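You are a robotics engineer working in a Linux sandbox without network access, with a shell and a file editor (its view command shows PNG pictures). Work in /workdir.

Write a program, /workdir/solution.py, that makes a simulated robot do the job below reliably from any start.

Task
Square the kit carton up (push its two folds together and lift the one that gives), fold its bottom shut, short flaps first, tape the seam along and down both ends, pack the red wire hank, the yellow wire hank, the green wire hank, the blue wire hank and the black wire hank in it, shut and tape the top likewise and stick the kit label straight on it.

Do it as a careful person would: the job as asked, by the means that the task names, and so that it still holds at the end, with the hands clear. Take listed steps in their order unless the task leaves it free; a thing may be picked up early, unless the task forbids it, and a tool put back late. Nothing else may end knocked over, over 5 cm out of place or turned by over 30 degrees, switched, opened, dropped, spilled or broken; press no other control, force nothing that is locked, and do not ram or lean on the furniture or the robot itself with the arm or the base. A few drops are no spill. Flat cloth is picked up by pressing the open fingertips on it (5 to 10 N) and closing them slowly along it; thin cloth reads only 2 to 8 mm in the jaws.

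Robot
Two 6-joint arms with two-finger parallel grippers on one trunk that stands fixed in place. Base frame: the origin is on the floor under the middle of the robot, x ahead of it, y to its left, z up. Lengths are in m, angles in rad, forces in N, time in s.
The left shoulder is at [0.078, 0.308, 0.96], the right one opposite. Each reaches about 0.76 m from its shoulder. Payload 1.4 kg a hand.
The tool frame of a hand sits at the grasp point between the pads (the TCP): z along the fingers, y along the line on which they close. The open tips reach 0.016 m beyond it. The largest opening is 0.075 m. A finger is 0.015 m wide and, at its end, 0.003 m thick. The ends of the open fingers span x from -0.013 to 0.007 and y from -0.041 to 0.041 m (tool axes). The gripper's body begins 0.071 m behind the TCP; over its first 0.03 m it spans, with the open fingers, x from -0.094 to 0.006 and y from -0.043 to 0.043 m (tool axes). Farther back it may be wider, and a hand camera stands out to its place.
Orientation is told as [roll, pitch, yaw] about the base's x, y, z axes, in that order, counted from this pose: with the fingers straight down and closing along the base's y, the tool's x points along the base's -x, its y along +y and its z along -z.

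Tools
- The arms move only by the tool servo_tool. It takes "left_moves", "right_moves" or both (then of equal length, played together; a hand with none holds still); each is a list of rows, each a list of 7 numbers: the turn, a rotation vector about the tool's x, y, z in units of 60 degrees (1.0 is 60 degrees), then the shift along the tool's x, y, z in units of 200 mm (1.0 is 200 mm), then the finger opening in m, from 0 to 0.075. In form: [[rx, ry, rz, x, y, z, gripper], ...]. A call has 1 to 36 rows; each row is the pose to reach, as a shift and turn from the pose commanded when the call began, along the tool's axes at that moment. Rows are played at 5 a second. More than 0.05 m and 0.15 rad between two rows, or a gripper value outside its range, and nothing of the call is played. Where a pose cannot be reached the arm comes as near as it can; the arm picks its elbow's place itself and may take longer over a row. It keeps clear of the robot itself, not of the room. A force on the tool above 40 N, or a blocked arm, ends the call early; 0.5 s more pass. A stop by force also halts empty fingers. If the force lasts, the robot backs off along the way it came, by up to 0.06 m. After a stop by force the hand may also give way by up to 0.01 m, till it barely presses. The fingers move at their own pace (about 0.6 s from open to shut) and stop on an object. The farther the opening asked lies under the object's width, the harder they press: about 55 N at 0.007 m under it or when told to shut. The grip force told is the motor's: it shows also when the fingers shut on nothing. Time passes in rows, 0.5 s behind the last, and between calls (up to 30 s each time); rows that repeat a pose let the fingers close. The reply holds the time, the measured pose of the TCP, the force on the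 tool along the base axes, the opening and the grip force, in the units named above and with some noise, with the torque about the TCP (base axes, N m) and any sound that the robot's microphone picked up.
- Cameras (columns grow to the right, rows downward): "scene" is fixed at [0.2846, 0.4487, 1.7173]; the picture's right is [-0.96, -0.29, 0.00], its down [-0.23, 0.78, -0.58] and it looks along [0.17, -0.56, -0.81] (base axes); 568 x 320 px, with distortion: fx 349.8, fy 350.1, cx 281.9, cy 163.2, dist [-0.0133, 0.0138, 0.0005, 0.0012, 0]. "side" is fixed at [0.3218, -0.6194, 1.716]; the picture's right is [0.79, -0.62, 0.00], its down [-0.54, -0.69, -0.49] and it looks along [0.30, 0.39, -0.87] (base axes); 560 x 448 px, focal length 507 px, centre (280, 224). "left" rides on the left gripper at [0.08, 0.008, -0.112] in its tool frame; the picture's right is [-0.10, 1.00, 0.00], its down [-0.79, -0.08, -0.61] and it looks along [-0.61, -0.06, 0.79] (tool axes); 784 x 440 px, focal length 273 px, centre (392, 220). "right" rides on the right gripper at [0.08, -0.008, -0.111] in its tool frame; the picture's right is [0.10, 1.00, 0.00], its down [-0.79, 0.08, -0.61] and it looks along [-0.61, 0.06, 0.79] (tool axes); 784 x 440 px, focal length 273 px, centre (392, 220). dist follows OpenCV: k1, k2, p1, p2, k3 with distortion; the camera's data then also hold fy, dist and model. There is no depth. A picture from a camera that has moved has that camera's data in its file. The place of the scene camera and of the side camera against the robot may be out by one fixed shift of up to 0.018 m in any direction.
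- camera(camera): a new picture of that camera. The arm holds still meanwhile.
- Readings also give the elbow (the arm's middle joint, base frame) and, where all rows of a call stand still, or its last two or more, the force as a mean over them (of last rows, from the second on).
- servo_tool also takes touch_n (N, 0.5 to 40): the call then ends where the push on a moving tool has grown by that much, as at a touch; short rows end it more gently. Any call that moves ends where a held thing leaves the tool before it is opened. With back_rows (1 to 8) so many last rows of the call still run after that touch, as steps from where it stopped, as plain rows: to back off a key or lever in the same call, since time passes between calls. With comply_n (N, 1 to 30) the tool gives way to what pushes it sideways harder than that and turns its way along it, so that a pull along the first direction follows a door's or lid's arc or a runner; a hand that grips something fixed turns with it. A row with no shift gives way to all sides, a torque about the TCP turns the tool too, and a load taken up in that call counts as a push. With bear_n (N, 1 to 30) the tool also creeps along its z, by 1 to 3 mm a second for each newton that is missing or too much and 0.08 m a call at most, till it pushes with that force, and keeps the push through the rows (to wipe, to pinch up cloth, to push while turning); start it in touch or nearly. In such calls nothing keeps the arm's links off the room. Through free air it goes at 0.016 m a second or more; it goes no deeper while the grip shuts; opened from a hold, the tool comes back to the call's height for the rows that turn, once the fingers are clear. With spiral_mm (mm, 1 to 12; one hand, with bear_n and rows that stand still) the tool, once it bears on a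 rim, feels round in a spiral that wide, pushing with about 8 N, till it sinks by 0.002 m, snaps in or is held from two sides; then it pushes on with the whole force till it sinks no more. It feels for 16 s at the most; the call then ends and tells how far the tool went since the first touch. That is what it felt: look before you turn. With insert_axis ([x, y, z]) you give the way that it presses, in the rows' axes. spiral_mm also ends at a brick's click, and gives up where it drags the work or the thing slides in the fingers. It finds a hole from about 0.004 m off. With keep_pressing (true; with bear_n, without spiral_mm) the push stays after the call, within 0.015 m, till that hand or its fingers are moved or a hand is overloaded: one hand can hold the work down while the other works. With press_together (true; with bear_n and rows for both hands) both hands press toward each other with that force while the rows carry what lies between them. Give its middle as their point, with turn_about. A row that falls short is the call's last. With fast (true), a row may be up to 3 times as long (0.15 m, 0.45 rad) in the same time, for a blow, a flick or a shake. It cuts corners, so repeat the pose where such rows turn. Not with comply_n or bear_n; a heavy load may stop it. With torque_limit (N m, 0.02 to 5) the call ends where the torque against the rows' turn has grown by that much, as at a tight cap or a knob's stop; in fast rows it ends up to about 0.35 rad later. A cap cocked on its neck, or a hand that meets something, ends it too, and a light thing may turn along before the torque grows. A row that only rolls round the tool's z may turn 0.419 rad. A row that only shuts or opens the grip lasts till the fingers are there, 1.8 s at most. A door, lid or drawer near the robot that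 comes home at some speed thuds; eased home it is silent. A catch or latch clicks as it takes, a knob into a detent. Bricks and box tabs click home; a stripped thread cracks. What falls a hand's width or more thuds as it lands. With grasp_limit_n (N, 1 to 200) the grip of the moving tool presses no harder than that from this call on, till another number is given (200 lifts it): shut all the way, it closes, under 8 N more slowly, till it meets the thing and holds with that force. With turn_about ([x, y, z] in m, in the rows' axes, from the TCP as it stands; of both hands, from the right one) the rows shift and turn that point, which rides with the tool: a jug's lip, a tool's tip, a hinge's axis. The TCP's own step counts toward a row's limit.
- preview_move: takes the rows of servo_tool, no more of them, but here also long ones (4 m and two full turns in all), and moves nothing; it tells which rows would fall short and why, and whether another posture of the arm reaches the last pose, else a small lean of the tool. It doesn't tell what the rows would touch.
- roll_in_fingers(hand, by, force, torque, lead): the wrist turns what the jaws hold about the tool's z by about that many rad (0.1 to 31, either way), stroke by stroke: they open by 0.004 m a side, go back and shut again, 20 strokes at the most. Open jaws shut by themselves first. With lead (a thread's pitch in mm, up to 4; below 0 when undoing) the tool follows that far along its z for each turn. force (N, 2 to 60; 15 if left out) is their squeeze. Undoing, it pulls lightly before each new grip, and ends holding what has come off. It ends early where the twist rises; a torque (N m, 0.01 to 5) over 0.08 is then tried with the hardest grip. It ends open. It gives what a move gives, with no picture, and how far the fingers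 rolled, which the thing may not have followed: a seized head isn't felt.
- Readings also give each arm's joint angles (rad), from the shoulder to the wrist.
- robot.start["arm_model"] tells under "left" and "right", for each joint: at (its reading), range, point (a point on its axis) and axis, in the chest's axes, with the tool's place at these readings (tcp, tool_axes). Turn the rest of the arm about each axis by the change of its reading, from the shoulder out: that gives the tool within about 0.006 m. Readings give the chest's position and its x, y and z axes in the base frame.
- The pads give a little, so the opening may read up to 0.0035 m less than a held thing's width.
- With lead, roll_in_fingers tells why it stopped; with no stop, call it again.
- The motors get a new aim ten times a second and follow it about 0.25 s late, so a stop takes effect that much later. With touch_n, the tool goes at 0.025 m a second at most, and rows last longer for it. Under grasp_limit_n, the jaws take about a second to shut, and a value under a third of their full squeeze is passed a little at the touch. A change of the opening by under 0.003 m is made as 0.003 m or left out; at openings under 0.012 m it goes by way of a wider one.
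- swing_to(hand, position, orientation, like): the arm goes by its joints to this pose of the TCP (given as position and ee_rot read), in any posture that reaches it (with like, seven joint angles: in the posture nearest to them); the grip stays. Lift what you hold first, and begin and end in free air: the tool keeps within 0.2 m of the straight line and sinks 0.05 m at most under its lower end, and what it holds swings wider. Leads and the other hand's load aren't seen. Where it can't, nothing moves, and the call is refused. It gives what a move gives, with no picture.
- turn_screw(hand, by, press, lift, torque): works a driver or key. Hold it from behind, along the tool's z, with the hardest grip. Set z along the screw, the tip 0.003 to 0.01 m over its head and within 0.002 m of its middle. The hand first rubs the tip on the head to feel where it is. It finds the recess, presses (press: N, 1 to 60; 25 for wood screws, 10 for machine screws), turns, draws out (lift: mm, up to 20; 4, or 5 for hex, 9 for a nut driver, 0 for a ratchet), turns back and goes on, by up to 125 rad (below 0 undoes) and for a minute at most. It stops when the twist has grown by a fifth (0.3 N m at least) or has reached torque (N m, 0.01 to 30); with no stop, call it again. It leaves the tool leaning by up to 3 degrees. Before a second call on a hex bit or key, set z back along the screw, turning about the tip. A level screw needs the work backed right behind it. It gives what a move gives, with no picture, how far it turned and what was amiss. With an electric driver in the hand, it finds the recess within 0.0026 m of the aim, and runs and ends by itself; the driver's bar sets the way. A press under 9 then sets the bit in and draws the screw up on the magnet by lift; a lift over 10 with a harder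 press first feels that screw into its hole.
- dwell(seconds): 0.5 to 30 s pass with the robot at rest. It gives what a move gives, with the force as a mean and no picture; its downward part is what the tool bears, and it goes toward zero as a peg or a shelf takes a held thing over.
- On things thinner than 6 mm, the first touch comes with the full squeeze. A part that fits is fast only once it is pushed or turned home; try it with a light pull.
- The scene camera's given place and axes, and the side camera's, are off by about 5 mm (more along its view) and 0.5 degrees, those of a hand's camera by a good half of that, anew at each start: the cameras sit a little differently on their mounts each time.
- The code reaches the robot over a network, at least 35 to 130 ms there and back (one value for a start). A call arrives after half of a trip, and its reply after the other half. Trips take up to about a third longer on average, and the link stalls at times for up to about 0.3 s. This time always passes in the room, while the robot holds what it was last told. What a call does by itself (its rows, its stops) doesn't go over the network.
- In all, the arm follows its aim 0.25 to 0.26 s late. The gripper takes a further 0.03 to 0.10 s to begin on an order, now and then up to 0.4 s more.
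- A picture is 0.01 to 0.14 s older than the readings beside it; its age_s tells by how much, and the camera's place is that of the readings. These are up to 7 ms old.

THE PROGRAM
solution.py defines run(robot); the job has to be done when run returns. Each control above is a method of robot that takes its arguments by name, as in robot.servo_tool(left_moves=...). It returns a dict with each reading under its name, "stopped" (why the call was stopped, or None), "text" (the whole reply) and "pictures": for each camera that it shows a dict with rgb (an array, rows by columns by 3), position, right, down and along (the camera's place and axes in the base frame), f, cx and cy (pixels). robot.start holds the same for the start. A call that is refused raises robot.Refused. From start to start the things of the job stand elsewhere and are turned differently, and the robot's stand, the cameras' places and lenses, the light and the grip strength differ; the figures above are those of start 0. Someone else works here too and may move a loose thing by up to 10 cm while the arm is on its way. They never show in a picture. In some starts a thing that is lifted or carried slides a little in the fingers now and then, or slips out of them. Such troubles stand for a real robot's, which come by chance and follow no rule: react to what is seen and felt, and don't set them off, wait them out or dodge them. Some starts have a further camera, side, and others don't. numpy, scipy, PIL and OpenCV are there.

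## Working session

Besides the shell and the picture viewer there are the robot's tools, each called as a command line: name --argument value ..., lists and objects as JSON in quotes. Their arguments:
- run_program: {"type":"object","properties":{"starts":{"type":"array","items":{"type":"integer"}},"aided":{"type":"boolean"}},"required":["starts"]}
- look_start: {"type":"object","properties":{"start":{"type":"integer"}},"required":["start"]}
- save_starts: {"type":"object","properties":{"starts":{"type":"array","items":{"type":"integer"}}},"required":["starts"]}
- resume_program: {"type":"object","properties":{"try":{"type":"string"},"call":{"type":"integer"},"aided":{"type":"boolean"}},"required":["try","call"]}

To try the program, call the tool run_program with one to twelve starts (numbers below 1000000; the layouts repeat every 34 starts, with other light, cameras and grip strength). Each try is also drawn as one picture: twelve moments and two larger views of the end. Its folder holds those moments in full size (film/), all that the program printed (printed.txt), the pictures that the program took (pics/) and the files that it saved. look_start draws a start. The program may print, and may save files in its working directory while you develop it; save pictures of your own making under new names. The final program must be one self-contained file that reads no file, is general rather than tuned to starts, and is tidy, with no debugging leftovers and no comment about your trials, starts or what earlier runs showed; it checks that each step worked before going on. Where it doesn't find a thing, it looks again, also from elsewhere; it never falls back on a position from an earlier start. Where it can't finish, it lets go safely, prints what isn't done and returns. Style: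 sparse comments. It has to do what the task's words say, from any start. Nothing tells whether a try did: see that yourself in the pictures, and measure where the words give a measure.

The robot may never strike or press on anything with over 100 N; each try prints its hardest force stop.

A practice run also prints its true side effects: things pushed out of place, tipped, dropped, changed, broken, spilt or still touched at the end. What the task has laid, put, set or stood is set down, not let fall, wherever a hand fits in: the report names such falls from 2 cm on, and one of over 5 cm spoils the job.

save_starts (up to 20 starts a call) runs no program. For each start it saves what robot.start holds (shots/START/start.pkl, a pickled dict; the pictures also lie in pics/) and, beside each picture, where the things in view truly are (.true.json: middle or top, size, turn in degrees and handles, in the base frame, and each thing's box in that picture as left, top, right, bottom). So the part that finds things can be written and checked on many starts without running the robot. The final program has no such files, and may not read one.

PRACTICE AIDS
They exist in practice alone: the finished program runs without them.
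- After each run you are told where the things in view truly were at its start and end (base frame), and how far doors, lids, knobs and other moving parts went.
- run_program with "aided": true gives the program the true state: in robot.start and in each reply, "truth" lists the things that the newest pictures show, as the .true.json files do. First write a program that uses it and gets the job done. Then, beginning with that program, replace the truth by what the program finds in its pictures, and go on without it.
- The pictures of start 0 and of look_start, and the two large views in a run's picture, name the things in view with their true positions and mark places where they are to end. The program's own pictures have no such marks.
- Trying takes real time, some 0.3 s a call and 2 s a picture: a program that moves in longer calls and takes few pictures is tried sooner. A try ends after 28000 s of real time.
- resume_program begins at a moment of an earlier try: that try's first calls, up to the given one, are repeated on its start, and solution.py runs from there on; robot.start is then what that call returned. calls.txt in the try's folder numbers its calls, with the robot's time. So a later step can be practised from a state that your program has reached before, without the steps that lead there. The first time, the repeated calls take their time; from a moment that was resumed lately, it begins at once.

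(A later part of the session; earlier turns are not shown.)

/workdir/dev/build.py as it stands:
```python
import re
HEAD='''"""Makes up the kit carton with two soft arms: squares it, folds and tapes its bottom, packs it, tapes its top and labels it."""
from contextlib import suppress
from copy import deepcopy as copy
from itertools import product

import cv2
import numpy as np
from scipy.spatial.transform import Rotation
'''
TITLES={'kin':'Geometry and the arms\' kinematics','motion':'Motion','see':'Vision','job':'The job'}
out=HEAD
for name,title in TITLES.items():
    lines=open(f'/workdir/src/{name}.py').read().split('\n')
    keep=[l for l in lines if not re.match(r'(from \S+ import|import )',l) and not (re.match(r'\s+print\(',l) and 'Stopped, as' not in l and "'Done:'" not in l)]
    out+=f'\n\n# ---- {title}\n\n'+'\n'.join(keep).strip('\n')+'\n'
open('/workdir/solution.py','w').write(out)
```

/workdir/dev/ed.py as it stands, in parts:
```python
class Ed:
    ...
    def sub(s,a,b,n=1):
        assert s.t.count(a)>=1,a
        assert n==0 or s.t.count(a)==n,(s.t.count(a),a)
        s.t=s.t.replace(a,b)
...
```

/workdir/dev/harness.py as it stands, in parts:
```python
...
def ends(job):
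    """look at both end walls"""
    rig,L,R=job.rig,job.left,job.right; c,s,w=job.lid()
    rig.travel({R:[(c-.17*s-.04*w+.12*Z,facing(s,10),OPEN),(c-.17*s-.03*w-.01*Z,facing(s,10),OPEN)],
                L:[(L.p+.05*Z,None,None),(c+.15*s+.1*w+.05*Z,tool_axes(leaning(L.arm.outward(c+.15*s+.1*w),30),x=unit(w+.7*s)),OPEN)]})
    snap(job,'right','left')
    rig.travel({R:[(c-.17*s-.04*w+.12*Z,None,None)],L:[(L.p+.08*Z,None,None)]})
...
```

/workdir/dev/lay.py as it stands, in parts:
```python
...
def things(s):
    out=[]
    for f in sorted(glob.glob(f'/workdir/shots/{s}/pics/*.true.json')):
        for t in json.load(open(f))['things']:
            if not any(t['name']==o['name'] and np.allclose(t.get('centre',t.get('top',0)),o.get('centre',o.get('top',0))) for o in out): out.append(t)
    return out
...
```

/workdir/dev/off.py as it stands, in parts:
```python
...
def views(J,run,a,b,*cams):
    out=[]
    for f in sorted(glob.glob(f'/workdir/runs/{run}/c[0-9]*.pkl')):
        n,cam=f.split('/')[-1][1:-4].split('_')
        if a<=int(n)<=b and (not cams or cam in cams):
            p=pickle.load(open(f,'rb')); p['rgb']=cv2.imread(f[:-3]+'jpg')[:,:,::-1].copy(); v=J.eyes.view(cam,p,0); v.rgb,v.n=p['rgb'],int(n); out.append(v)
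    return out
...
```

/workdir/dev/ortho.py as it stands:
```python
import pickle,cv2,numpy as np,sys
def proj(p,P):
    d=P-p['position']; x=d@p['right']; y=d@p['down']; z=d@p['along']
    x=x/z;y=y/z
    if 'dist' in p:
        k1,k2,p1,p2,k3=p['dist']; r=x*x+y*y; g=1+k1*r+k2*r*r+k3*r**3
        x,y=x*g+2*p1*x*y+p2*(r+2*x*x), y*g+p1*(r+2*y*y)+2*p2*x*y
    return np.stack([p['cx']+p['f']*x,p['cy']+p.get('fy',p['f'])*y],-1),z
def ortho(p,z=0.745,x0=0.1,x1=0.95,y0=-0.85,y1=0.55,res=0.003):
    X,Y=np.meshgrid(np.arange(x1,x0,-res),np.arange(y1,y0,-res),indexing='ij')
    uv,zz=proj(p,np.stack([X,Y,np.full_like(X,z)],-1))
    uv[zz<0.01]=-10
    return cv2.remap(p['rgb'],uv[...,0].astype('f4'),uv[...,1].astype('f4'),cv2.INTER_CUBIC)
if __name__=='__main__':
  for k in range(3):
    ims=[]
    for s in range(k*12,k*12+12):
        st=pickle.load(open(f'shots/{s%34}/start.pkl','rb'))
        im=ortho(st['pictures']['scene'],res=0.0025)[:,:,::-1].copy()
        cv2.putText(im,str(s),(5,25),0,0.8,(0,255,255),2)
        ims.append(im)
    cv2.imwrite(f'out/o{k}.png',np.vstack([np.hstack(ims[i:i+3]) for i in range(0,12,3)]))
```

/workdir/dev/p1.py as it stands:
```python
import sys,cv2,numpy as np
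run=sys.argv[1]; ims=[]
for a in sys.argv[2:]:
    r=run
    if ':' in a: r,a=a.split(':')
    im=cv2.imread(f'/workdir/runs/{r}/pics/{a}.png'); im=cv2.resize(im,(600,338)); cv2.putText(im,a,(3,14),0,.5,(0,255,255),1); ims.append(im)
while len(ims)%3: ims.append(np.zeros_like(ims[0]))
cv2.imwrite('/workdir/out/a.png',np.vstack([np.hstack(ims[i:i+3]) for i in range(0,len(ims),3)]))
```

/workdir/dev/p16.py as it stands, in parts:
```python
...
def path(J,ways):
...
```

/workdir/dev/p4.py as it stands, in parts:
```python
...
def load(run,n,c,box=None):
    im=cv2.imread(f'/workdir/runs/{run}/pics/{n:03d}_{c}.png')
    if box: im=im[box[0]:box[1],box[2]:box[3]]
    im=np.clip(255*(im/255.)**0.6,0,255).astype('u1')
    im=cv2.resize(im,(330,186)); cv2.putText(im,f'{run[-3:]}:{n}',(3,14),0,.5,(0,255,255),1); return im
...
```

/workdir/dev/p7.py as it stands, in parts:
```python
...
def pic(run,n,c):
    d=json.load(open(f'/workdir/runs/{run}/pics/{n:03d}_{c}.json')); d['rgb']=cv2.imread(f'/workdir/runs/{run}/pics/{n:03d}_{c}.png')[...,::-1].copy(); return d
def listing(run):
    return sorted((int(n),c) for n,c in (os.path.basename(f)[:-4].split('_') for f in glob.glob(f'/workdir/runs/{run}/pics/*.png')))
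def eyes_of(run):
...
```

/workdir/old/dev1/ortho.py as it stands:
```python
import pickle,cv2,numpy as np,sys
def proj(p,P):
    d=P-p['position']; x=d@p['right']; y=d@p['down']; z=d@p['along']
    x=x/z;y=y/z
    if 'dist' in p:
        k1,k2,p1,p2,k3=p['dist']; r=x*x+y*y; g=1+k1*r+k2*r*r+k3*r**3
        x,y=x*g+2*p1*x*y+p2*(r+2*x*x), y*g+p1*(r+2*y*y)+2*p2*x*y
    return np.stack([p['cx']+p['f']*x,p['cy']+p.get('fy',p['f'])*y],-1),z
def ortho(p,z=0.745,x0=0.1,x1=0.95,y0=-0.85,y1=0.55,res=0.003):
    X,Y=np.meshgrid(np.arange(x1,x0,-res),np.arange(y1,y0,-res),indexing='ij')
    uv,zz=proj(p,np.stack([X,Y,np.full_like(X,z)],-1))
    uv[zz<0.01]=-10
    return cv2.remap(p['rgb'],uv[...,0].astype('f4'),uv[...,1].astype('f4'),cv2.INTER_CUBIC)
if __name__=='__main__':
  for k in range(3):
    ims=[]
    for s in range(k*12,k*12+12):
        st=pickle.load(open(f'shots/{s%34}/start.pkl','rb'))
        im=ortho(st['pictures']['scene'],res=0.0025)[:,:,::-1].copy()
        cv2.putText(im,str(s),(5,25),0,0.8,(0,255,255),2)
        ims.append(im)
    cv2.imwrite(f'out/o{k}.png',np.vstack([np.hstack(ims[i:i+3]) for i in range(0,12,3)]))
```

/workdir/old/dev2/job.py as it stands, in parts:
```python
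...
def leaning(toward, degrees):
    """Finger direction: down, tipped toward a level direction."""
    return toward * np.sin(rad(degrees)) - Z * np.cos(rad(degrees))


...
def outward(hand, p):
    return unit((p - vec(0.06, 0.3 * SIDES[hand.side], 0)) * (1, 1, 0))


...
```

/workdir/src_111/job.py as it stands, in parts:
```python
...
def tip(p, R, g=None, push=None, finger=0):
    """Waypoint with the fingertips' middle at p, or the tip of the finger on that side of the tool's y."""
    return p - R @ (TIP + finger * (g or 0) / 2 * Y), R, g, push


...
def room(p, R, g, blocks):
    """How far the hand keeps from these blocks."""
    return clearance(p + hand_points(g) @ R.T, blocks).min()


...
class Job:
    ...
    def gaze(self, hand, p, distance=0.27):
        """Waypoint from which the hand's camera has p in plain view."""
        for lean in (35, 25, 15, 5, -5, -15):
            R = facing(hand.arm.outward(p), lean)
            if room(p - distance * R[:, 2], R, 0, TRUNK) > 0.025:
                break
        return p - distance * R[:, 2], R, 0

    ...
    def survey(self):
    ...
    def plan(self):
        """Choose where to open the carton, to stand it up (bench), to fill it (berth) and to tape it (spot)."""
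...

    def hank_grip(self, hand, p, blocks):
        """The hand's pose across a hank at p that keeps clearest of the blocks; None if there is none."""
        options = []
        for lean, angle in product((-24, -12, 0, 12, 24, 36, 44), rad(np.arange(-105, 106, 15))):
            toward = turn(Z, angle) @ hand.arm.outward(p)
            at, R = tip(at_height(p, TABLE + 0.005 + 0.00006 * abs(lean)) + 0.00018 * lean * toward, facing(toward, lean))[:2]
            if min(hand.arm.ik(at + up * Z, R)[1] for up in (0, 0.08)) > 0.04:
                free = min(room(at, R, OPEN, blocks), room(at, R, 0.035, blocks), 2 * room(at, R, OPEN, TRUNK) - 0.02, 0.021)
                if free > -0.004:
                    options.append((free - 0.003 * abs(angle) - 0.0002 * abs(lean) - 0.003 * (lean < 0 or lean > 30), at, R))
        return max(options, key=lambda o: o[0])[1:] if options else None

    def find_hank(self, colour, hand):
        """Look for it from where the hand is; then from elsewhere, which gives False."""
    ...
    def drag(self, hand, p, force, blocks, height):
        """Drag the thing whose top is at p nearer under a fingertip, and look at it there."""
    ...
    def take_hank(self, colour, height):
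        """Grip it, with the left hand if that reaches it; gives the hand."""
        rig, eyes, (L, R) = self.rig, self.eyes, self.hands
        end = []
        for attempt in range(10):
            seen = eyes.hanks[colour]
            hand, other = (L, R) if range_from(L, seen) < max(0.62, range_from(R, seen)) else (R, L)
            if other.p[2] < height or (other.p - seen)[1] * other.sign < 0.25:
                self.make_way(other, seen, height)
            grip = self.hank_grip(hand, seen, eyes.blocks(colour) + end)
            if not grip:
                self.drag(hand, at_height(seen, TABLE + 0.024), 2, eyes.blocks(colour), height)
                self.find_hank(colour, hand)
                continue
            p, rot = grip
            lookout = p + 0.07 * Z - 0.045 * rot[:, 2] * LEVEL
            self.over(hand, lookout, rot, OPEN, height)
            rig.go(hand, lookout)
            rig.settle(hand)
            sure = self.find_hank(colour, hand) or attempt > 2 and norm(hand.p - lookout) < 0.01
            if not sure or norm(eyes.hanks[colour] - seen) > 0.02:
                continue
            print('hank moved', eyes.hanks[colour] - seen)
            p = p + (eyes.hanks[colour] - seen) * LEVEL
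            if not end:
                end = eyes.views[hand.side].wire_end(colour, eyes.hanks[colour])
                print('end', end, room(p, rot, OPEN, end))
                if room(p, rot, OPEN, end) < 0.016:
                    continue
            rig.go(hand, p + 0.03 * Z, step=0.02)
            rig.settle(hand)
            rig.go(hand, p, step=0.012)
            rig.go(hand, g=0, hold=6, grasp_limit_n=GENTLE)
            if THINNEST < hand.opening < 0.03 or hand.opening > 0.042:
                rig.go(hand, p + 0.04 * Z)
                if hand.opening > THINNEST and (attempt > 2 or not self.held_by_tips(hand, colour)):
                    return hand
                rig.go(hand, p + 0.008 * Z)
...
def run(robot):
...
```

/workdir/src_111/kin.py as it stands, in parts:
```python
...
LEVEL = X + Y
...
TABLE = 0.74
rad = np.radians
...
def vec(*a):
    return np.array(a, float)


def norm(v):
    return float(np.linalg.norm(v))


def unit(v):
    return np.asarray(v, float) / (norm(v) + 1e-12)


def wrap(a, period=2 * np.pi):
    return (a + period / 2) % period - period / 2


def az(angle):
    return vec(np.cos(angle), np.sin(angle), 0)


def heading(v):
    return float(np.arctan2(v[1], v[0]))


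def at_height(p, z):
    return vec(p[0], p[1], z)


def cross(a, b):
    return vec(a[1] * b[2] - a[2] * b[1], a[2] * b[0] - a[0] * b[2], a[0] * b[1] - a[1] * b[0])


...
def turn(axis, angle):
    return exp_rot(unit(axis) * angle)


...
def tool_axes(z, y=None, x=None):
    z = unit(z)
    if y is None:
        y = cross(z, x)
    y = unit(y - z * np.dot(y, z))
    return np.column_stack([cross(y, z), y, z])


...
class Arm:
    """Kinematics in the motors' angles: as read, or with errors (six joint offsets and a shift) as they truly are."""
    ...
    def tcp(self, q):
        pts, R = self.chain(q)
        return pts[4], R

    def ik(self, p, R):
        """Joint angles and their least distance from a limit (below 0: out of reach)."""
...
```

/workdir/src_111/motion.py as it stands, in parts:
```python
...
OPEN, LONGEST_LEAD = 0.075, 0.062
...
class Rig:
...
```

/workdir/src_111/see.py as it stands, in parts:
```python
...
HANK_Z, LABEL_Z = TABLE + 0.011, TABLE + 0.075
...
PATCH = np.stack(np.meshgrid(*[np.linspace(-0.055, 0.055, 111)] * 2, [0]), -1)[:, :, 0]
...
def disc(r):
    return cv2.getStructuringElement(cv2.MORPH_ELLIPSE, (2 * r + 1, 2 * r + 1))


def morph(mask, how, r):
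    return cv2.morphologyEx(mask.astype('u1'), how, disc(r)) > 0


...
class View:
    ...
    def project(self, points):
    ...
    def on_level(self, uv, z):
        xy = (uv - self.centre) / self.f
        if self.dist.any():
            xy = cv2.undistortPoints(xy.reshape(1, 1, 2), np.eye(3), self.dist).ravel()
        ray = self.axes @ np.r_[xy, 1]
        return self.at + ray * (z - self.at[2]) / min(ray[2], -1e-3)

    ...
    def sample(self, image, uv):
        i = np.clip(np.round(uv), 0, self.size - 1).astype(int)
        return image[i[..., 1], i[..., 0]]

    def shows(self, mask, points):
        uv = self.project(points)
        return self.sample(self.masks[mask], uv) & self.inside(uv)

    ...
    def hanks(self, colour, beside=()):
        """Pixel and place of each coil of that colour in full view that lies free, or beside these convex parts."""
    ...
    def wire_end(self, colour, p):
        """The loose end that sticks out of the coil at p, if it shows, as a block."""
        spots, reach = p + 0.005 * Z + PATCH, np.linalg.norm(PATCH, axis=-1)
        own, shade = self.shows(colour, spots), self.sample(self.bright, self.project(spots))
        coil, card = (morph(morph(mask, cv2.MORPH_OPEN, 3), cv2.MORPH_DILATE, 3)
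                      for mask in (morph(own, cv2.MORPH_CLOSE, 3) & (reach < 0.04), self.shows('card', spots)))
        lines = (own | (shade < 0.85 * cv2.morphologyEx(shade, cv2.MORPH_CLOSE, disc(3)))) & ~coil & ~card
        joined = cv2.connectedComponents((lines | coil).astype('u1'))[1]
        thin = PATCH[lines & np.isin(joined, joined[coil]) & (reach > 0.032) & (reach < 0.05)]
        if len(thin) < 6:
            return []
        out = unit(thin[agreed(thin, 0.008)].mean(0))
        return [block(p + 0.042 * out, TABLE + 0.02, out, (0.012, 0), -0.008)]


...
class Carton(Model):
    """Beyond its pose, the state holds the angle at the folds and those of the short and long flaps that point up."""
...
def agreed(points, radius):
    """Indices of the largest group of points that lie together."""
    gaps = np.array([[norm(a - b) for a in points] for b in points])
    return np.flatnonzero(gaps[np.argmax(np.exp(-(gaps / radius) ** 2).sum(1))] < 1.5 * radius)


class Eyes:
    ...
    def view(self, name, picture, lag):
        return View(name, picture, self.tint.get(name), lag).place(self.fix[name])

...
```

View /workdir/out/a.png

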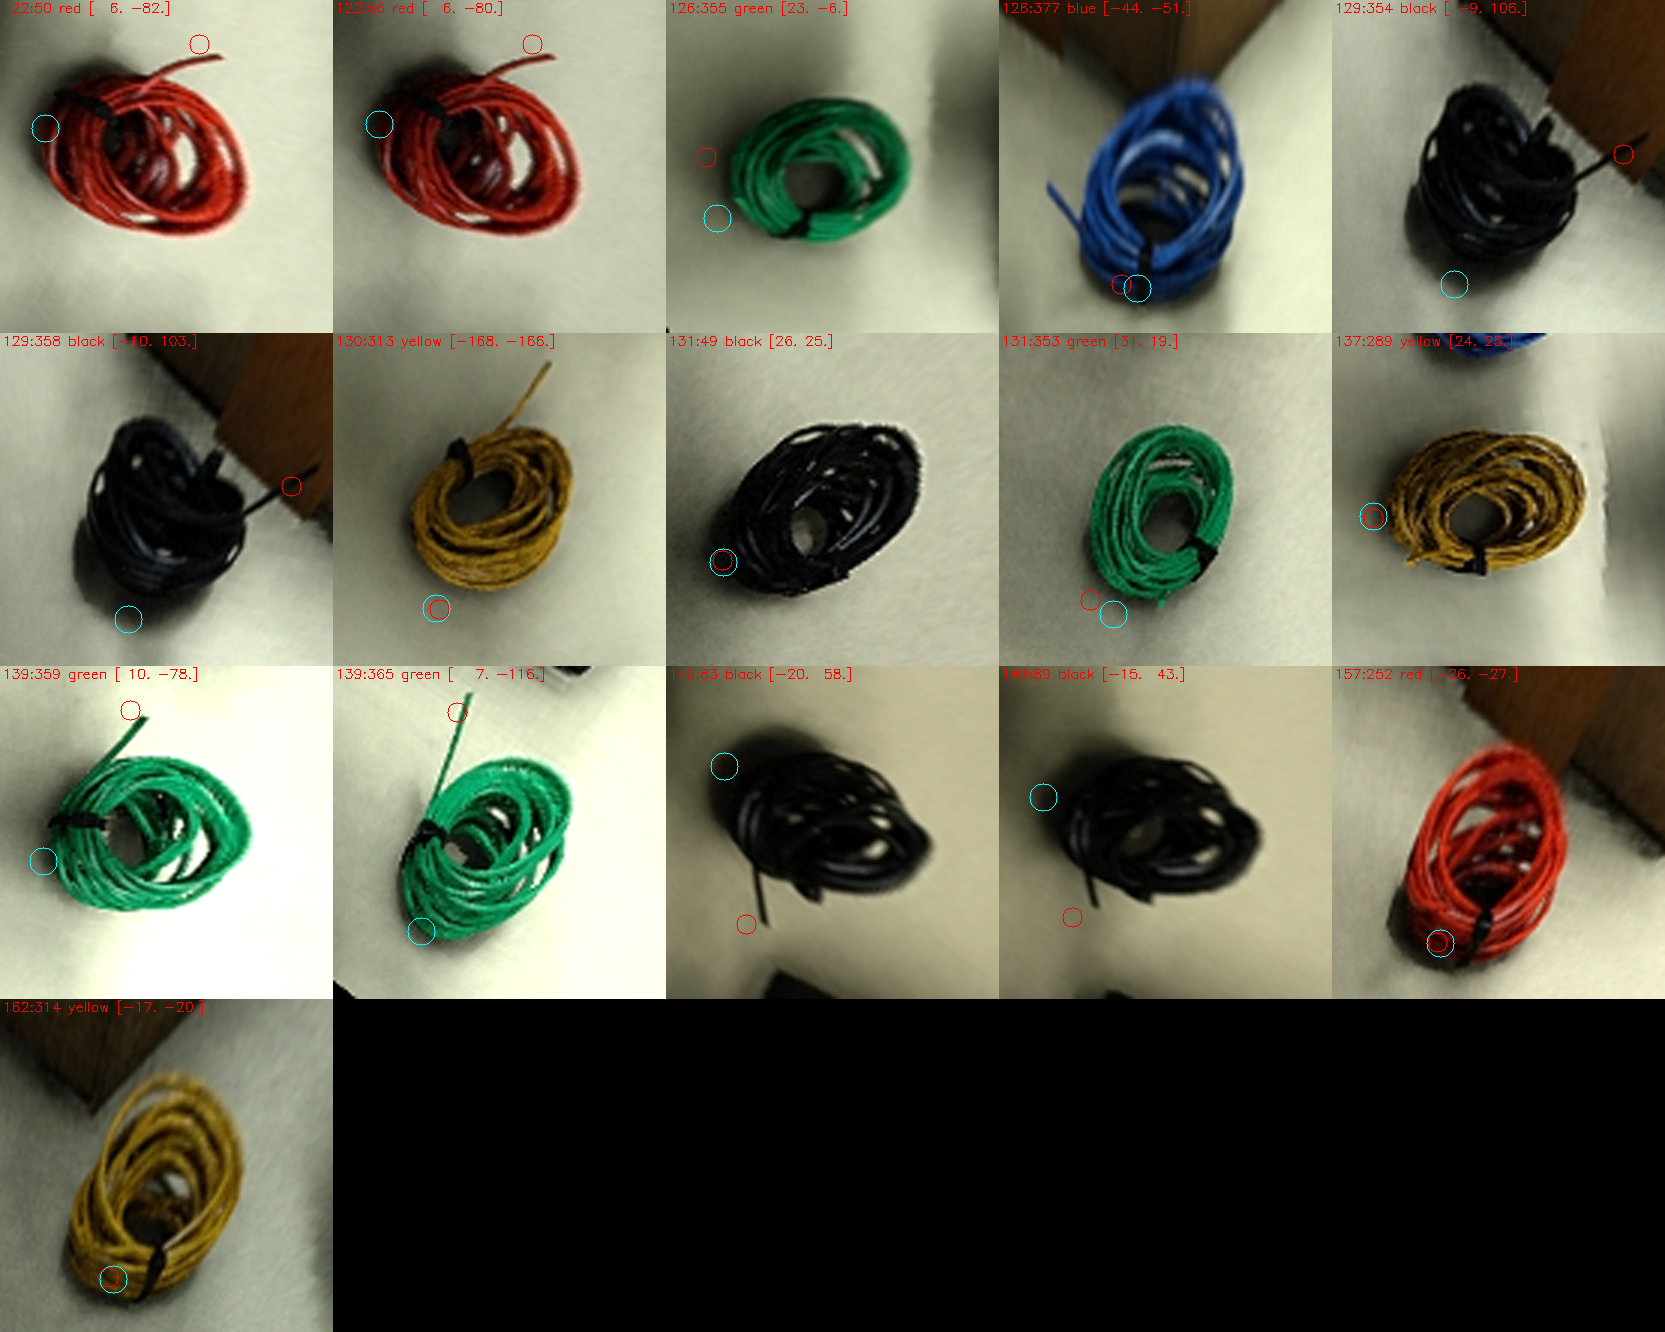

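```bash
cd /workdir/dev; cat > p24.py <<'E'
from p7 import *
from lay import things
res=pickle.load(open('/workdir/out/ends.pkl','rb'))
MED=dict(red=50,yellow=118,green=-170,blue=-99,black=-33)
def wire_end(self, colour, p, dz, cut, lo, nocard):
    spots, reach = p + dz * Z + PATCH, np.linalg.norm(PATCH, axis=-1)
    own, shade = self.shows(colour, spots), self.sample(self.bright, self.project(spots))
    coil, card = (morph(morph(mask, cv2.MORPH_OPEN, 3), cv2.MORPH_DILATE, 3)
                  for mask in (morph(own, cv2.MORPH_CLOSE, 3) & (reach < cut), self.shows('card', spots)))
    lines = (own | (shade < 0.85 * cv2.morphologyEx(shade, cv2.MORPH_CLOSE, disc(3)))) & ~coil & ~card
    joined = cv2.connectedComponents((lines | coil).astype('u1'))[1]
    thin = PATCH[lines & (np.isin(joined, joined[coil])|nocard) & (reach > lo) & (reach < 0.05)]
    if len(thin) < 6: return np.nan
    return heading(self.on_level(self.project(p+dz*Z+thin[agreed(thin, 0.008)].mean(0)),HANK_Z+0.01)-p)
V=[(0.005,0.04,0.032,False),(0.005,0.055,0.032,False),(0.009,0.055,0.032,False),(0.009,0.055,0.029,False),(0.009,0.055,0.029,True),(0.009,0.055,0.032,True),(0.005,0.055,0.029,False)]
def one(run):
    E=eyes_of(run); th=[t for t in things(int(run[-3:])%34) if 'hank' in t['name']]; out=[]
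    for r,n,c,col,h,*_ in res:
        if r!=run: continue
        t=min(th,key=lambda t:norm((vec(*t['centre'])-h)[:2]))
        if norm((vec(*t['centre'])-h)[:2])>0.016: continue
        v=E.view(c,pic(run,n,c),0); v.close=True; true=rad(t['yaw']+MED[col]); R=Arm(c,E.fix[c][6:]).tcp(v.q)[1]
        out.append((run[-3:],n,col,np.degrees(np.arccos(abs(az(true)@R[:,1]))),*[np.degrees(wrap(wire_end(v,col,h,*a)-true)) for a in V]))
    return out
if __name__=='__main__':
    with Pool(2) as P: o=sum(P.map(one,sorted({r[0] for r in res})),[])
    a=np.array([r[3:] for r in o]); near_=a[:,0]<35; print(len(a),near_.sum())
    for k,v in enumerate(V):
        d=a[:,k+1]; print(v,'miss',np.isnan(d).sum(),'false',(abs(d)>12).sum(),'p80 %.1f'%np.nanpercentile(abs(d),80),'| near fingers: miss',np.isnan(d[near_]).sum(),'false',(abs(d[near_])>12).sum(),[(r[0],r[1],r[2],round(r[3])) for r in o if r[3]<35 and not abs(r[4+k])<=12])
E
time python p24.py
```

```text
148 48
(0.005, 0.04, 0.032, False) miss 12 false 8 p80 2.0 | near fingers: miss 0 false 0 []
(0.005, 0.055, 0.032, False) miss 14 false 6 p80 1.8 | near fingers: miss 0 false 0 []
(0.009, 0.055, 0.032, False) miss 16 false 4 p80 1.4 | near fingers: miss 0 false 0 []
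(0.009, 0.055, 0.029, False) miss 16 false 5 p80 2.0 | near fingers: miss 0 false 0 []
(0.009, 0.055, 0.029, True) miss 9 false 19 p80 2.6 | near fingers: miss 0 false 8 [('121', 330, 'yellow', 24), ('129', 271, 'red', 33), ('129', 291, 'yellow', 13), ('129', 354, 'black', 17), ('129', 358, 'black', 18), ('135', 288, 'yellow', 10), ('149', 400, 'blue', 9), ('149', 405, 'blue', 9)]
(0.009, 0.055, 0.032, True) miss 9 false 18 p80 2.2 | near fingers: miss 0 false 8 [('121', 330, 'yellow', 24), ('129', 271, 'red', 33), ('129', 291, 'yellow', 13), ('129', 354, 'black', 17), ('129', 358, 'black', 18), ('135', 288, 'yellow', 10), ('149', 400, 'blue', 9), ('149', 405, 'blue', 9)]
(0.005, 0.055, 0.029, False) miss 14 false 6 p80 2.1 | near fingers: miss 0 false 0 []
real	0m13.511s
user	0m23.735s
sys	0m0.289s
```

```bash
cd /workdir/dev; python - <<'E'
from ed import Ed
with Ed('see.py') as e:
    e.sub("""        out = unit(thin[agreed(thin, 0.008)].mean(0))
""","""        uv = self.project(p + 0.005 * Z + thin[agreed(thin, 0.008)].mean(0))
        out = unit((self.on_level(uv, HANK_Z + 0.01) - p) * LEVEL)
""")
    e.sub("(0.012, 0), -0.008)]","(0.012, 0))]")
with Ed('job.py') as e:
    e.sub('''    def hank_grip(self, hand, p, blocks):
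        """The hand's pose across a hank at p that keeps clearest of the blocks; None if there is none."""''',
'''    def hank_grip(self, hand, p, blocks, end=()):
        """The pose across a hank at p that keeps clearest of the blocks and off its loose end, which would catch on a finger."""''')
    e.sub('''                if free > -0.004:
                    options.append((free - 0.003 * abs(angle) - 0.0002 * abs(lean) - 0.003 * (lean < 0 or lean > 30), at, R))''',
'''                spare = min(room(at, R, g, end) for g in (OPEN, 0.055))
                if free > -0.004 and spare > 0.007:
                    awkward = 0.003 * abs(angle) + 0.0002 * abs(lean) + 0.003 * (lean < 0 or lean > 30)
                    options.append((min(free, 2 * spare - 0.007) - awkward, at, R))''')
    e.sub('''eyes.blocks(colour) + end)
            if not grip:
                self.drag(hand, at_height(seen, TABLE + 0.024), 2, eyes.blocks(colour), height)
                self.find_hank(colour, hand)
''','''eyes.blocks(colour), end)
            if not grip:
                self.drag(hand, at_height(seen, TABLE + 0.024), 2, eyes.blocks(colour), height)
                self.find_hank(colour, hand)
                end = []
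''')
    e.sub('''            if not end:
                end = eyes.views[hand.side].wire_end(colour, eyes.hanks[colour])
                print('end', end, room(p, rot, OPEN, end))
                if room(p, rot, OPEN, end) < 0.016:
                    continue
''','''            margin = 0.004 if end else 0.008
            end = eyes.views[hand.side].wire_end(colour, eyes.hanks[colour])
            print('end', end, room(p, rot, OPEN, end))
            if room(p, rot, OPEN, end) < margin and attempt < 7:
                continue
''')
E
sed -n 197,212p ../src/see.py; python build.py; cat > p19.py <<'E'
from p7 import *
run='112_start135'; L=listing(run)
st=pickle.load(open('/workdir/shots/0/start.pkl','rb')); st['pictures']={c:pic(run,0,c) for n,c in L if n==0}
J=Job(Rig(types.SimpleNamespace(start=st))); E=J.eyes
E.survey([(c,pic(run,n,c),0) for n,c in L[:2*len(st['pictures'])+8]]); J.plan()
E.carton=Carton('upright',vec(0.4045,-0.097,0.74),np.arctan2(-0.155,0.132),sealed=True)
for c in ('red','yellow','green'): del E.hanks[c]
hand=J.left; p=vec(0.5302,0.0517,0.751); v=E.view('left',pic(run,333,'left'),0); v.close=True; end=v.wire_end('blue',p); print(end,E.label.state)
blocks=E.blocks('blue'); print(J.hank_grip(hand,p,blocks,end))
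p=at_height(p,TABLE+0.024)
for angle, roll in product(rad([0, -20, 20, -40, 40]), (1, -1)):
    out = turn(Z, angle) @ hand.arm.outward(p)
    pose = tip(p + 0.01 * out, tool_axes(leaning(out, 54), x=roll * hand.sign * cross(Z, out)))[:2]
    print(round(np.degrees(angle)),roll,[round(1e3*room(pose[0]-k*out,pose[1],0,blocks)) for k in (0,.045,.09)],round(hand.arm.ik(*pose)[1],2),(p-0.08*out).round(3), J.hank_grip(hand,p-0.08*out,blocks) is not None)
E
python p19.py; sed -n '/    def land/,/    def square_up/p' ../src/job.py
```

```text
def clearance(points, blocks):
    """Each point's distance from the nearest block (below 0: within)."""
    def distance(d):
        return np.linalg.norm(np.maximum(d, 0), axis=-1) + np.minimum(d.max(-1), 0)
    least = np.ones(points.shape[:-1])
    for centre, top, along, half, radius in blocks:
        side = distance(np.abs((points[..., :2] - centre) @ np.array([along, (-along[1], along[0])]).T) - half) - radius
        least = np.minimum(least, distance(np.stack([side, points[..., 2] - top], -1)))
    return least


TRUNK = [block(vec(-0.135, 0), 0.86, X, (0.3, 1))] + [block(vec(0.06, 0.3 * side), 1.02, radius=0.056) for side in (1, -1)]


class Model:
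[(array([0.52054016, 0.01082596]), 0.76, array([-0.22999621, -0.97319153]), array([0.012, 0.   ]), 0.0)] [ 0.48203508  0.20591097 -0.41496948]
(array([0.53140956, 0.0529893 , 0.7619941 ]), array([[ 6.69242908e-01,  7.29299874e-01,  1.42251972e-01],
       [ 7.13362922e-01, -6.84194193e-01,  1.51629970e-01],
       [ 2.07911691e-01,  1.47212431e-17, -9.78147601e-01]]))
0 1 [-8, -8, 13] 0.5 [0.46  0.089 0.764] True
0 -1 [-35, -17, -4] 0.6 [0.46  0.089 0.764] True
-20 1 [-4, -8, -3] 0.22 [0.477 0.111 0.764] True
-20 -1 [-32, -35, -35] 0.88 [0.477 0.111 0.764] True
20 1 [-20, -33, -31] 0.79 [0.451 0.063 0.764] True
20 -1 [-41, -41, -17] 0.31 [0.451 0.063 0.764] True
-40 1 [-18, -35, -37] -0.14 [0.5   0.126 0.764] False
-40 -1 [-24, -35, -41] 0.83 [0.5   0.126 0.764] False
40 1 [-54, -59, -67] 0.79 [0.452 0.035 0.764] False
40 -1 [-34, -70, -52] -0.04 [0.452 0.035 0.764] False
    def land(self, goals):
        """Lower the fingertips till they bear on what lies at about these points."""
        self.rig.move({h: [tip(p + 0.02 * Z, R, g)] for h, (p, R, g) in goals.items()})
        depth = {h: 0.002 for h in goals}
        while depth:
            self.rig.move({h: [tip(goals[h][0] - d * Z, *goals[h][1:])] for h, d in depth.items()}, step=0.004)
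            depth = {h: d + 0.005 for h, d in depth.items() if h.pos[2] - h.p[2] < 0.006 and d < 0.014}

    def square_up(self):
```

```bash
cd /workdir/dev; python p1.py 112_start157 454_right 461_left 462_right 463_scene 465_left 472_left 473_right 474_scene 482_left 483_right 484_scene 494_scene; sed -n 428,470p ../runs/112_start157/calls.txt | tr '\n' ';' | sed 's/ s servo_tool//g; s/ s camera/c/g'; sed -n '/    def label_pose/,/    def return_gun/p' ../src/job.py
```

```text
428 671.9c;429 672.0c;430 672.1c;431 672.2c;432 672.4c;433 672.5c;434 672.6c;435 675.4;436 679.8;437 681.4;438 681.5c;439 681.5c;440 681.6c;441 681.7c;442 683.4;443 685.0;444 685.9;445 689.5;446 692.5;447 693.3 s swing_to;448 693.4c;449 693.5c;450 693.6c;451 693.7c;452 695.5;453 698.7;454 701.4;455 706.4;456 709.0;457 709.8 s swing_to;458 709.9c;459 710.0c;460 710.2c;461 710.2c;462 710.5c;463 710.6c;464 710.7c;465 710.8c;466 713.9;467 720.9;468 727.9;469 731.1;470 731.2c;    def label_pose(self, hold, up, slope, g=0.0):
        """Waypoint of the hand that lays the label on the flap at its side, the label's far end first."""
        hand, roll, skew = hold
        c, s, w = self.lid()
        toward, hanging = turn(Z, rad(skew)) @ s, 0.08 * turn(w, rad(slope + 2)) @ s
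        ahead = min(-up / hanging[2], 1) ** 2 * (0.08 * s - hanging * LEVEL) - 0.035 * s
        return tip(c + 0.032 * hand.sign * w + ahead + up * Z, turn(w, rad(slope)) @ tool_axes(toward, x=roll * cross(Z, toward)), g, None, -roll)

    def label_grip(self):
        """The least awkward pinch at the label's end: how awkward, the hand with its roll and skew, and its pose."""
        label, lid = self.eyes.label, self.lid()[0][2]
        end = at_height(label.origin, LABEL_Z) - 0.034 * label.axes[:, 0]
        blocks, points, options = self.eyes.carton.blocks() + label.blocks()[:1], hand_points(0.026), []
        points = points[(points[:, 2] < -0.02) & (points[:, 2] > -0.15)]
        for hand, roll, pitch, skew in product(self.hands, (1, -1), (15, 25, 35, 45, 55), (-45, -30, -15, 0, 15, 30)):
            toward = turn(Z, rad(skew)) @ label.axes[:, 0]
            p, R = tip(end, tool_axes(leaning(toward, 90 - pitch), x=roll * cross(Z, toward)))[:2]
            laying = [self.label_pose((hand, roll, skew), *how)[:2] for how in ((0.017, 44), (0.1, 40), (0.012, 80))]
            margin = min(hand.arm.ik(*pose)[1] for pose in [(p, R), (p - 0.03 * R[:, 2], R), (p + 0.06 * Z, R), *laying])
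            free = min(clearance(p + points @ R.T, blocks).min(), (laying[0][0] + points @ laying[0][1].T)[:, 2].min() - lid + 0.01)
            options.append((pitch + 0.8 * abs(skew) + 300 * short_of(margin, 0.15) + 3000 * short_of(free, 0.016), (hand, roll, skew), end, R))
        return min(options, key=lambda o: o[0])

    def make_room(self):
        """Shove the box aside if it keeps the hands from the label."""
        eyes, box, seam = self.eyes, self.eyes.carton, seam_at(self.right, self.spot, True)
        options = [(self.label_grip()[0] - 21, box.origin, box.along())]
        for place in self.spot + np.array([(0, 0, 0), (0, -0.05, 0), (-0.04, 0.05, 0)]):
            if place[0] > eyes.front + 0.09 and clearance(place + sheet((0.1, 0.07), heading(seam)), eyes.fixtures()).min() > 0.015:
                eyes.carton = copy(box)
                eyes.carton.state[:3] = *place[:2], heading(seam)
                options.append((self.label_grip()[0], place, seam))
        eyes.carton = box
        print('grip', [round(o[0]) for o in options])
        self.carry_box(*min(options, key=lambda o: o[0])[1:], exactly=True)

    def see_label(self):
        """Look at the feeder and the box: True if the label is on the feeder."""
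        eyes, L, R = self.eyes, self.left, self.right
        self.fly({L: self.gaze(L, at_height(eyes.label.origin, LABEL_Z) + 0.05 * Y), R: self.gaze(R, self.lid()[0] - 0.05 * Y)})
        return eyes.see_fixture('label', eyes.find_label)

    def take_label(self):
        rig, eyes = self.rig, self.eyes
        for _ in range(5):
            label, (_, hold, end, R) = eyes.label, self.label_grip()
            hand, other = hold[0], self.hands[hold[0] is self.left]
            print(hand.side, hold[1:], np.degrees(np.arcsin(-R[2, 2])))
            self.fly({other: self.gaze(other, max(self.lid()[0], end, key=lambda p: p[1] * other.sign) + 0.28 * other.sign * Y)})
            self.fly({hand: tip(end - 0.03 * R[:, 2] + 0.12 * Z, R, 0.026)})
            rig.move({hand: [tip(end - 0.03 * R[:, 2] + 0.05 * Z, R)]}, step=0.02)
            rig.settle(hand)
            if not eyes.see_fixture('label', eyes.find_label):
                self.see_label()
            elif label.gap(eyes.label) < 0.015:
                break
        else:
            raise Failed('the label is not to be seen on the feeder')
        print('label moved', eyes.label.state - label.state)
        end, R = end + eyes.label.origin - label.origin, turn(Z, eyes.label.state[2] - label.state[2]) @ R
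        rig.move({hand: [tip(end - 0.03 * R[:, 2], R)]}, step=0.015)
        rig.settle(hand)
        rig.move({hand: [tip(end, R)]}, step=0.008)
        rig.go(hand, g=0, hold=3)
        rig.move({hand: [tip(end + up * Z + ahead * R[:, 2] * LEVEL, R) for up, ahead in ((0.02, 0.003), (0.05, 0.01), (0.11, 0))]}, step=0.008)
        self.hold = hold

    def lay_label(self):
        """Lay it down; the open fingers tip up and draw back just over the lid, which takes them off its glue."""
        rig, hold = self.rig, self.hold
        hand = hold[0]
        rig.travel({hand: [self.label_pose(hold, 0.11, 40)]})
        self.eyes.see_carton(self.eyes.carton)
        rig.move({hand: [self.label_pose(hold, up, 40) for up in (0.11, 0.07)]}, step=0.015)
        rig.settle(hand)
        rig.move({hand: [self.label_pose(hold, up, slope) for up, slope in ((0.05, 40), (0.04, 40), (0.028, 42), (0.014, 44))]}, step=0.006)
        rig.move({hand: [self.label_pose(hold, up, slope, 0.016) for up, slope in ((0.014, 44), (0.012, 60), (0.008, 80))]}, step=0.003)
        s = self.lid()[1]
        rig.move({hand: [(hand.p + up * Z - back * s, None, None) for up, back in ((0, 0.014), (0.02, 0.022), (0.08, 0.025))]}, step=0.005)

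    def label_on_lid(self):
        self.overlook(self.eyes.carton.origin, 0.25)
        self.locate()
        c, s, w = self.lid()
        views, label = self.eyes.look(), Label(*(c + 0.032 * self.hold[0].sign * w)[:2], heading(s))
        label.height = c[2]
        return label if self.eyes.borne_out(label.search(views, step=0.012).refine(views), views) else None

    def rub_label(self, label):
        rig, R, (s, w) = self.rig, self.right, label.axes.T[:2]

        def on(along, across, up=0.0, force=0.0):
            return tip(at_height(label.origin, label.height + 0.002 + up) + along * s + across * w, facing(s, 12), 0, -force * Z)
        self.fly({self.left: self.home(self.left), R: on(0, 0, 0.05)})
        strokes = (0, 0), (0.04, 0), (0.04, 0.018), (-0.04, 0.018), (-0.04, -0.018), (0.04, -0.018), (0.03, 0), (-0.04, 0)
        rig.move({R: [on(0, 0, 0.01), on(0, 0)] + [on(*p, 0, 6) for p in strokes] + [on(-0.04, 0, 0.01), on(-0.04, 0, 0.06)]}, step=0.008)

    def stick_label(self):
        for _ in range(4):
            if self.see_label():
                self.locate()
                self.make_room()
                self.take_label()
            if self.hold:
                self.lay_label()
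                label = self.label_on_lid()
                if label:
                    self.rub_label(label)
                    label = self.label_on_lid() or label
                    skew = abs(wrap(label.state[2] - self.eyes.carton.state[2], np.pi))
                    print('skew', np.degrees(skew))
                    if skew > rad(10):
                        raise Failed('the label sits askew')
                    return
        raise Failed('the label is not on the box')

    def return_gun(self):
```

View /workdir/out/a.png

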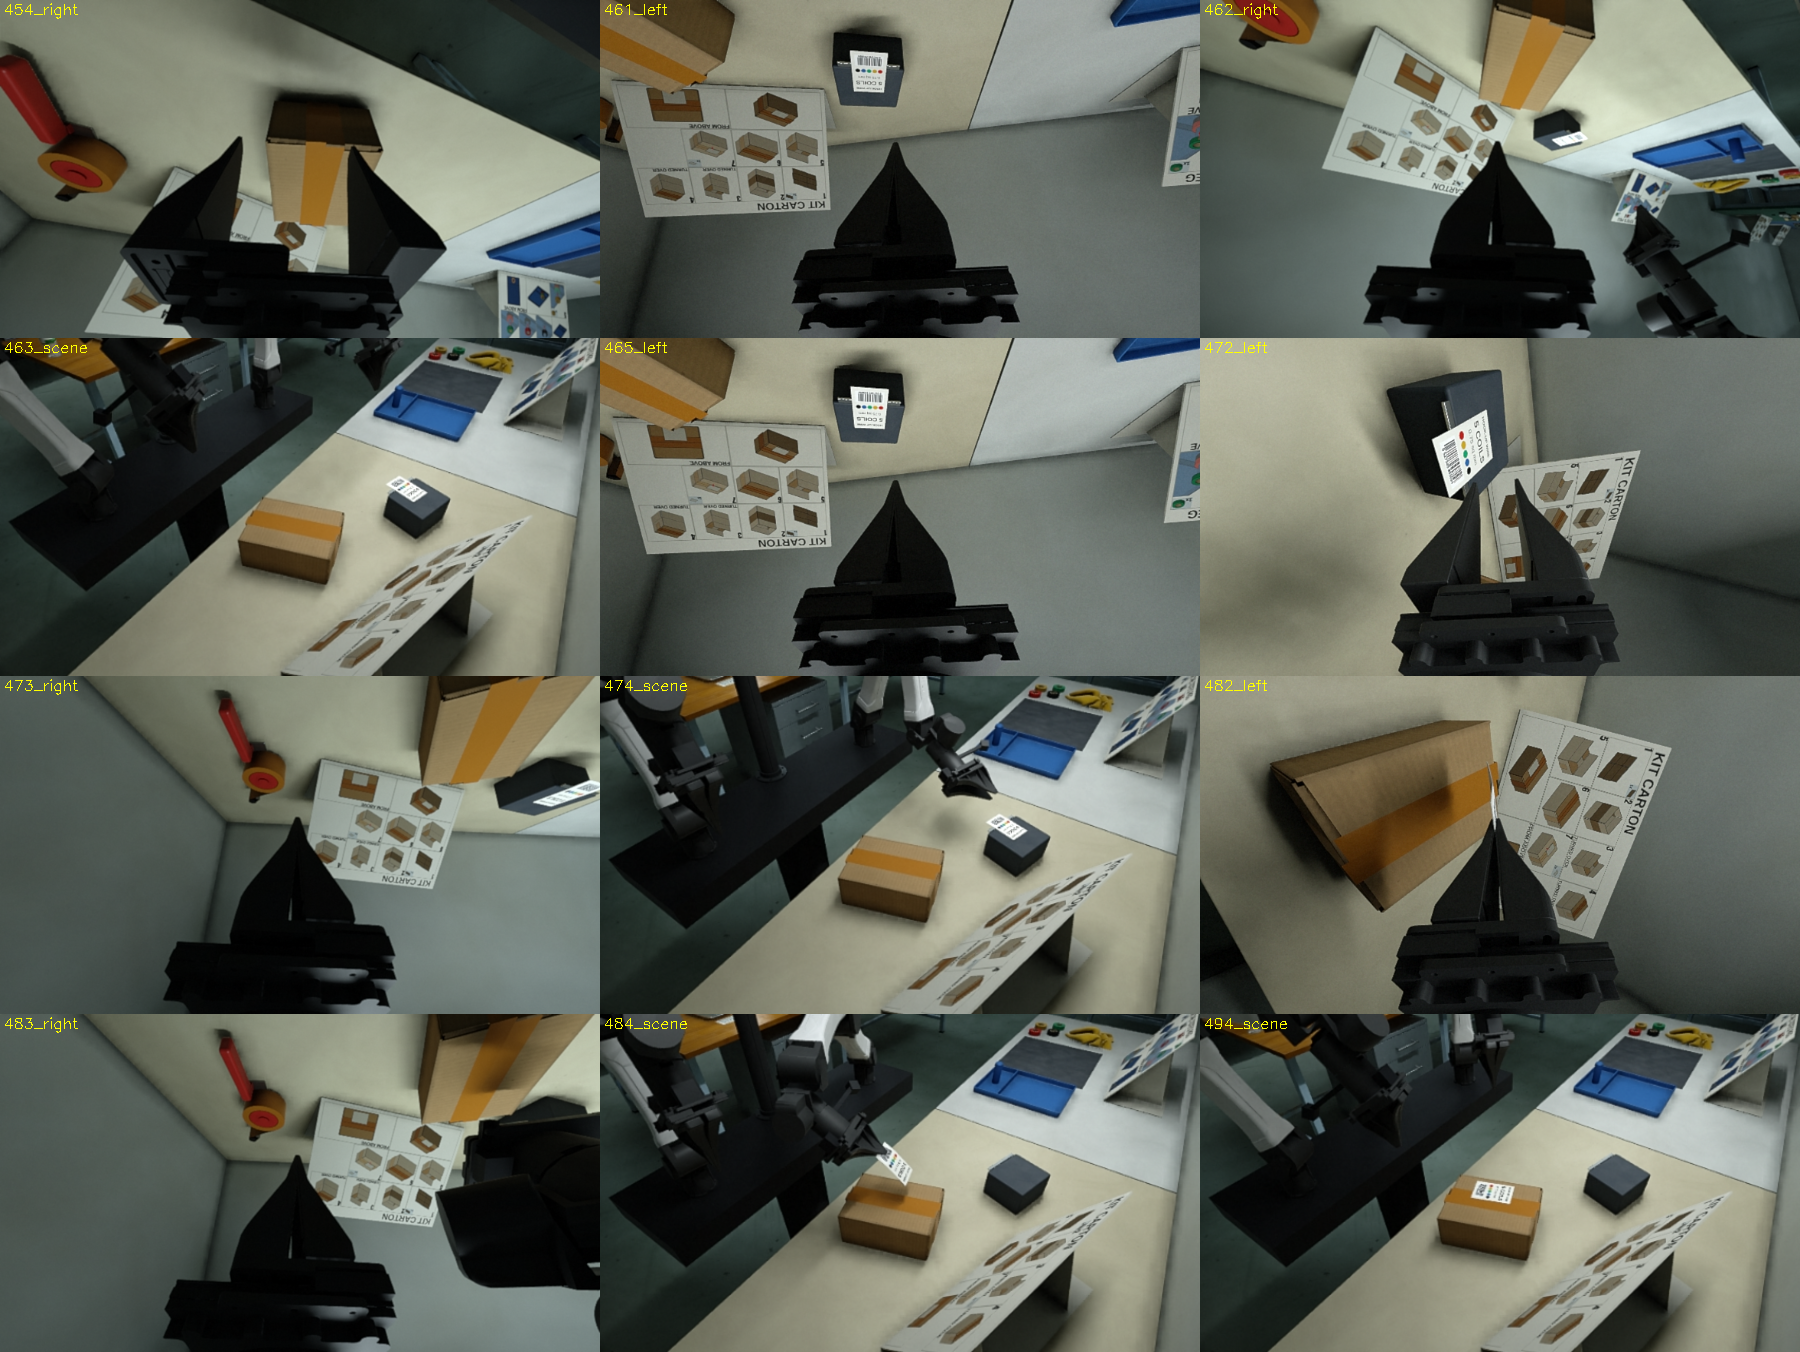

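```bash
cd /workdir/dev; (timeout 100 python dry.py 33 & timeout 100 python dry.py 22; wait); python build.py; cp ../solution.py final_114.py; rm -rf ../src_114; cp -r ../src ../src_114; diff final_111.py final_114.py; python -c "import sys; sys.path.insert(0,'/workdir'); import solution"
```

```text
33   Fsqueeze_open:391r=3 Fsqueeze_open:399r=3 Fsqueeze_open:409r=3 Fsqueeze_open:412r=3 Btape_near_half:819r=10 Btape_near_half:817r=9 Gtake_label:1047=68 [ 0.47 -0.14]
22  put_in:964l1/0 put_in:968l1/0 fold_pair:567r1/0 Fsqueeze_open:391r=5 Fsqueeze_open:399r=5 Fsqueeze_open:409r=5 Fsqueeze_open:412r=5 Btape_near_half:819r=10 Btape_near_half:817r=9 [ 0.47 -0.14]
551,552c551,553
<         out = unit(thin[agreed(thin, 0.008)].mean(0))
<         return [block(p + 0.042 * out, TABLE + 0.02, out, (0.012, 0), -0.008)]
---
>         uv = self.project(p + 0.005 * Z + thin[agreed(thin, 0.008)].mean(0))
>         out = unit((self.on_level(uv, HANK_Z + 0.01) - p) * LEVEL)
>         return [block(p + 0.042 * out, TABLE + 0.02, out, (0.012, 0))]
1190,1191c1191,1192
<     def hank_grip(self, hand, p, blocks):
<         """The hand's pose across a hank at p that keeps clearest of the blocks; None if there is none."""
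---
>     def hank_grip(self, hand, p, blocks, end=()):
>         """The pose across a hank at p that keeps clearest of the blocks and off its loose end, which would catch on a finger."""
1198,1199c1199,1202
<                 if free > -0.004:
<                     options.append((free - 0.003 * abs(angle) - 0.0002 * abs(lean) - 0.003 * (lean < 0 or lean > 30), at, R))
---
>                 spare = min(room(at, R, g, end) for g in (OPEN, 0.055))
>                 if free > -0.004 and spare > 0.007:
>                     awkward = 0.003 * abs(angle) + 0.0002 * abs(lean) + 0.003 * (lean < 0 or lean > 30)
>                     options.append((min(free, 2 * spare - 0.007) - awkward, at, R))
1247c1250
<             grip = self.hank_grip(hand, seen, eyes.blocks(colour) + end)
---
>             grip = self.hank_grip(hand, seen, eyes.blocks(colour), end)
1250a1254
>                 end = []
1261,1264c1265,1268
<             if not end:
<                 end = eyes.views[hand.side].wire_end(colour, eyes.hanks[colour])
<                 if room(p, rot, OPEN, end) < 0.016:
<                     continue
---
>             margin = 0.004 if end else 0.008
>             end = eyes.views[hand.side].wire_end(colour, eyes.hanks[colour])
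>             if room(p, rot, OPEN, end) < margin and attempt < 7:
>                 continue
```

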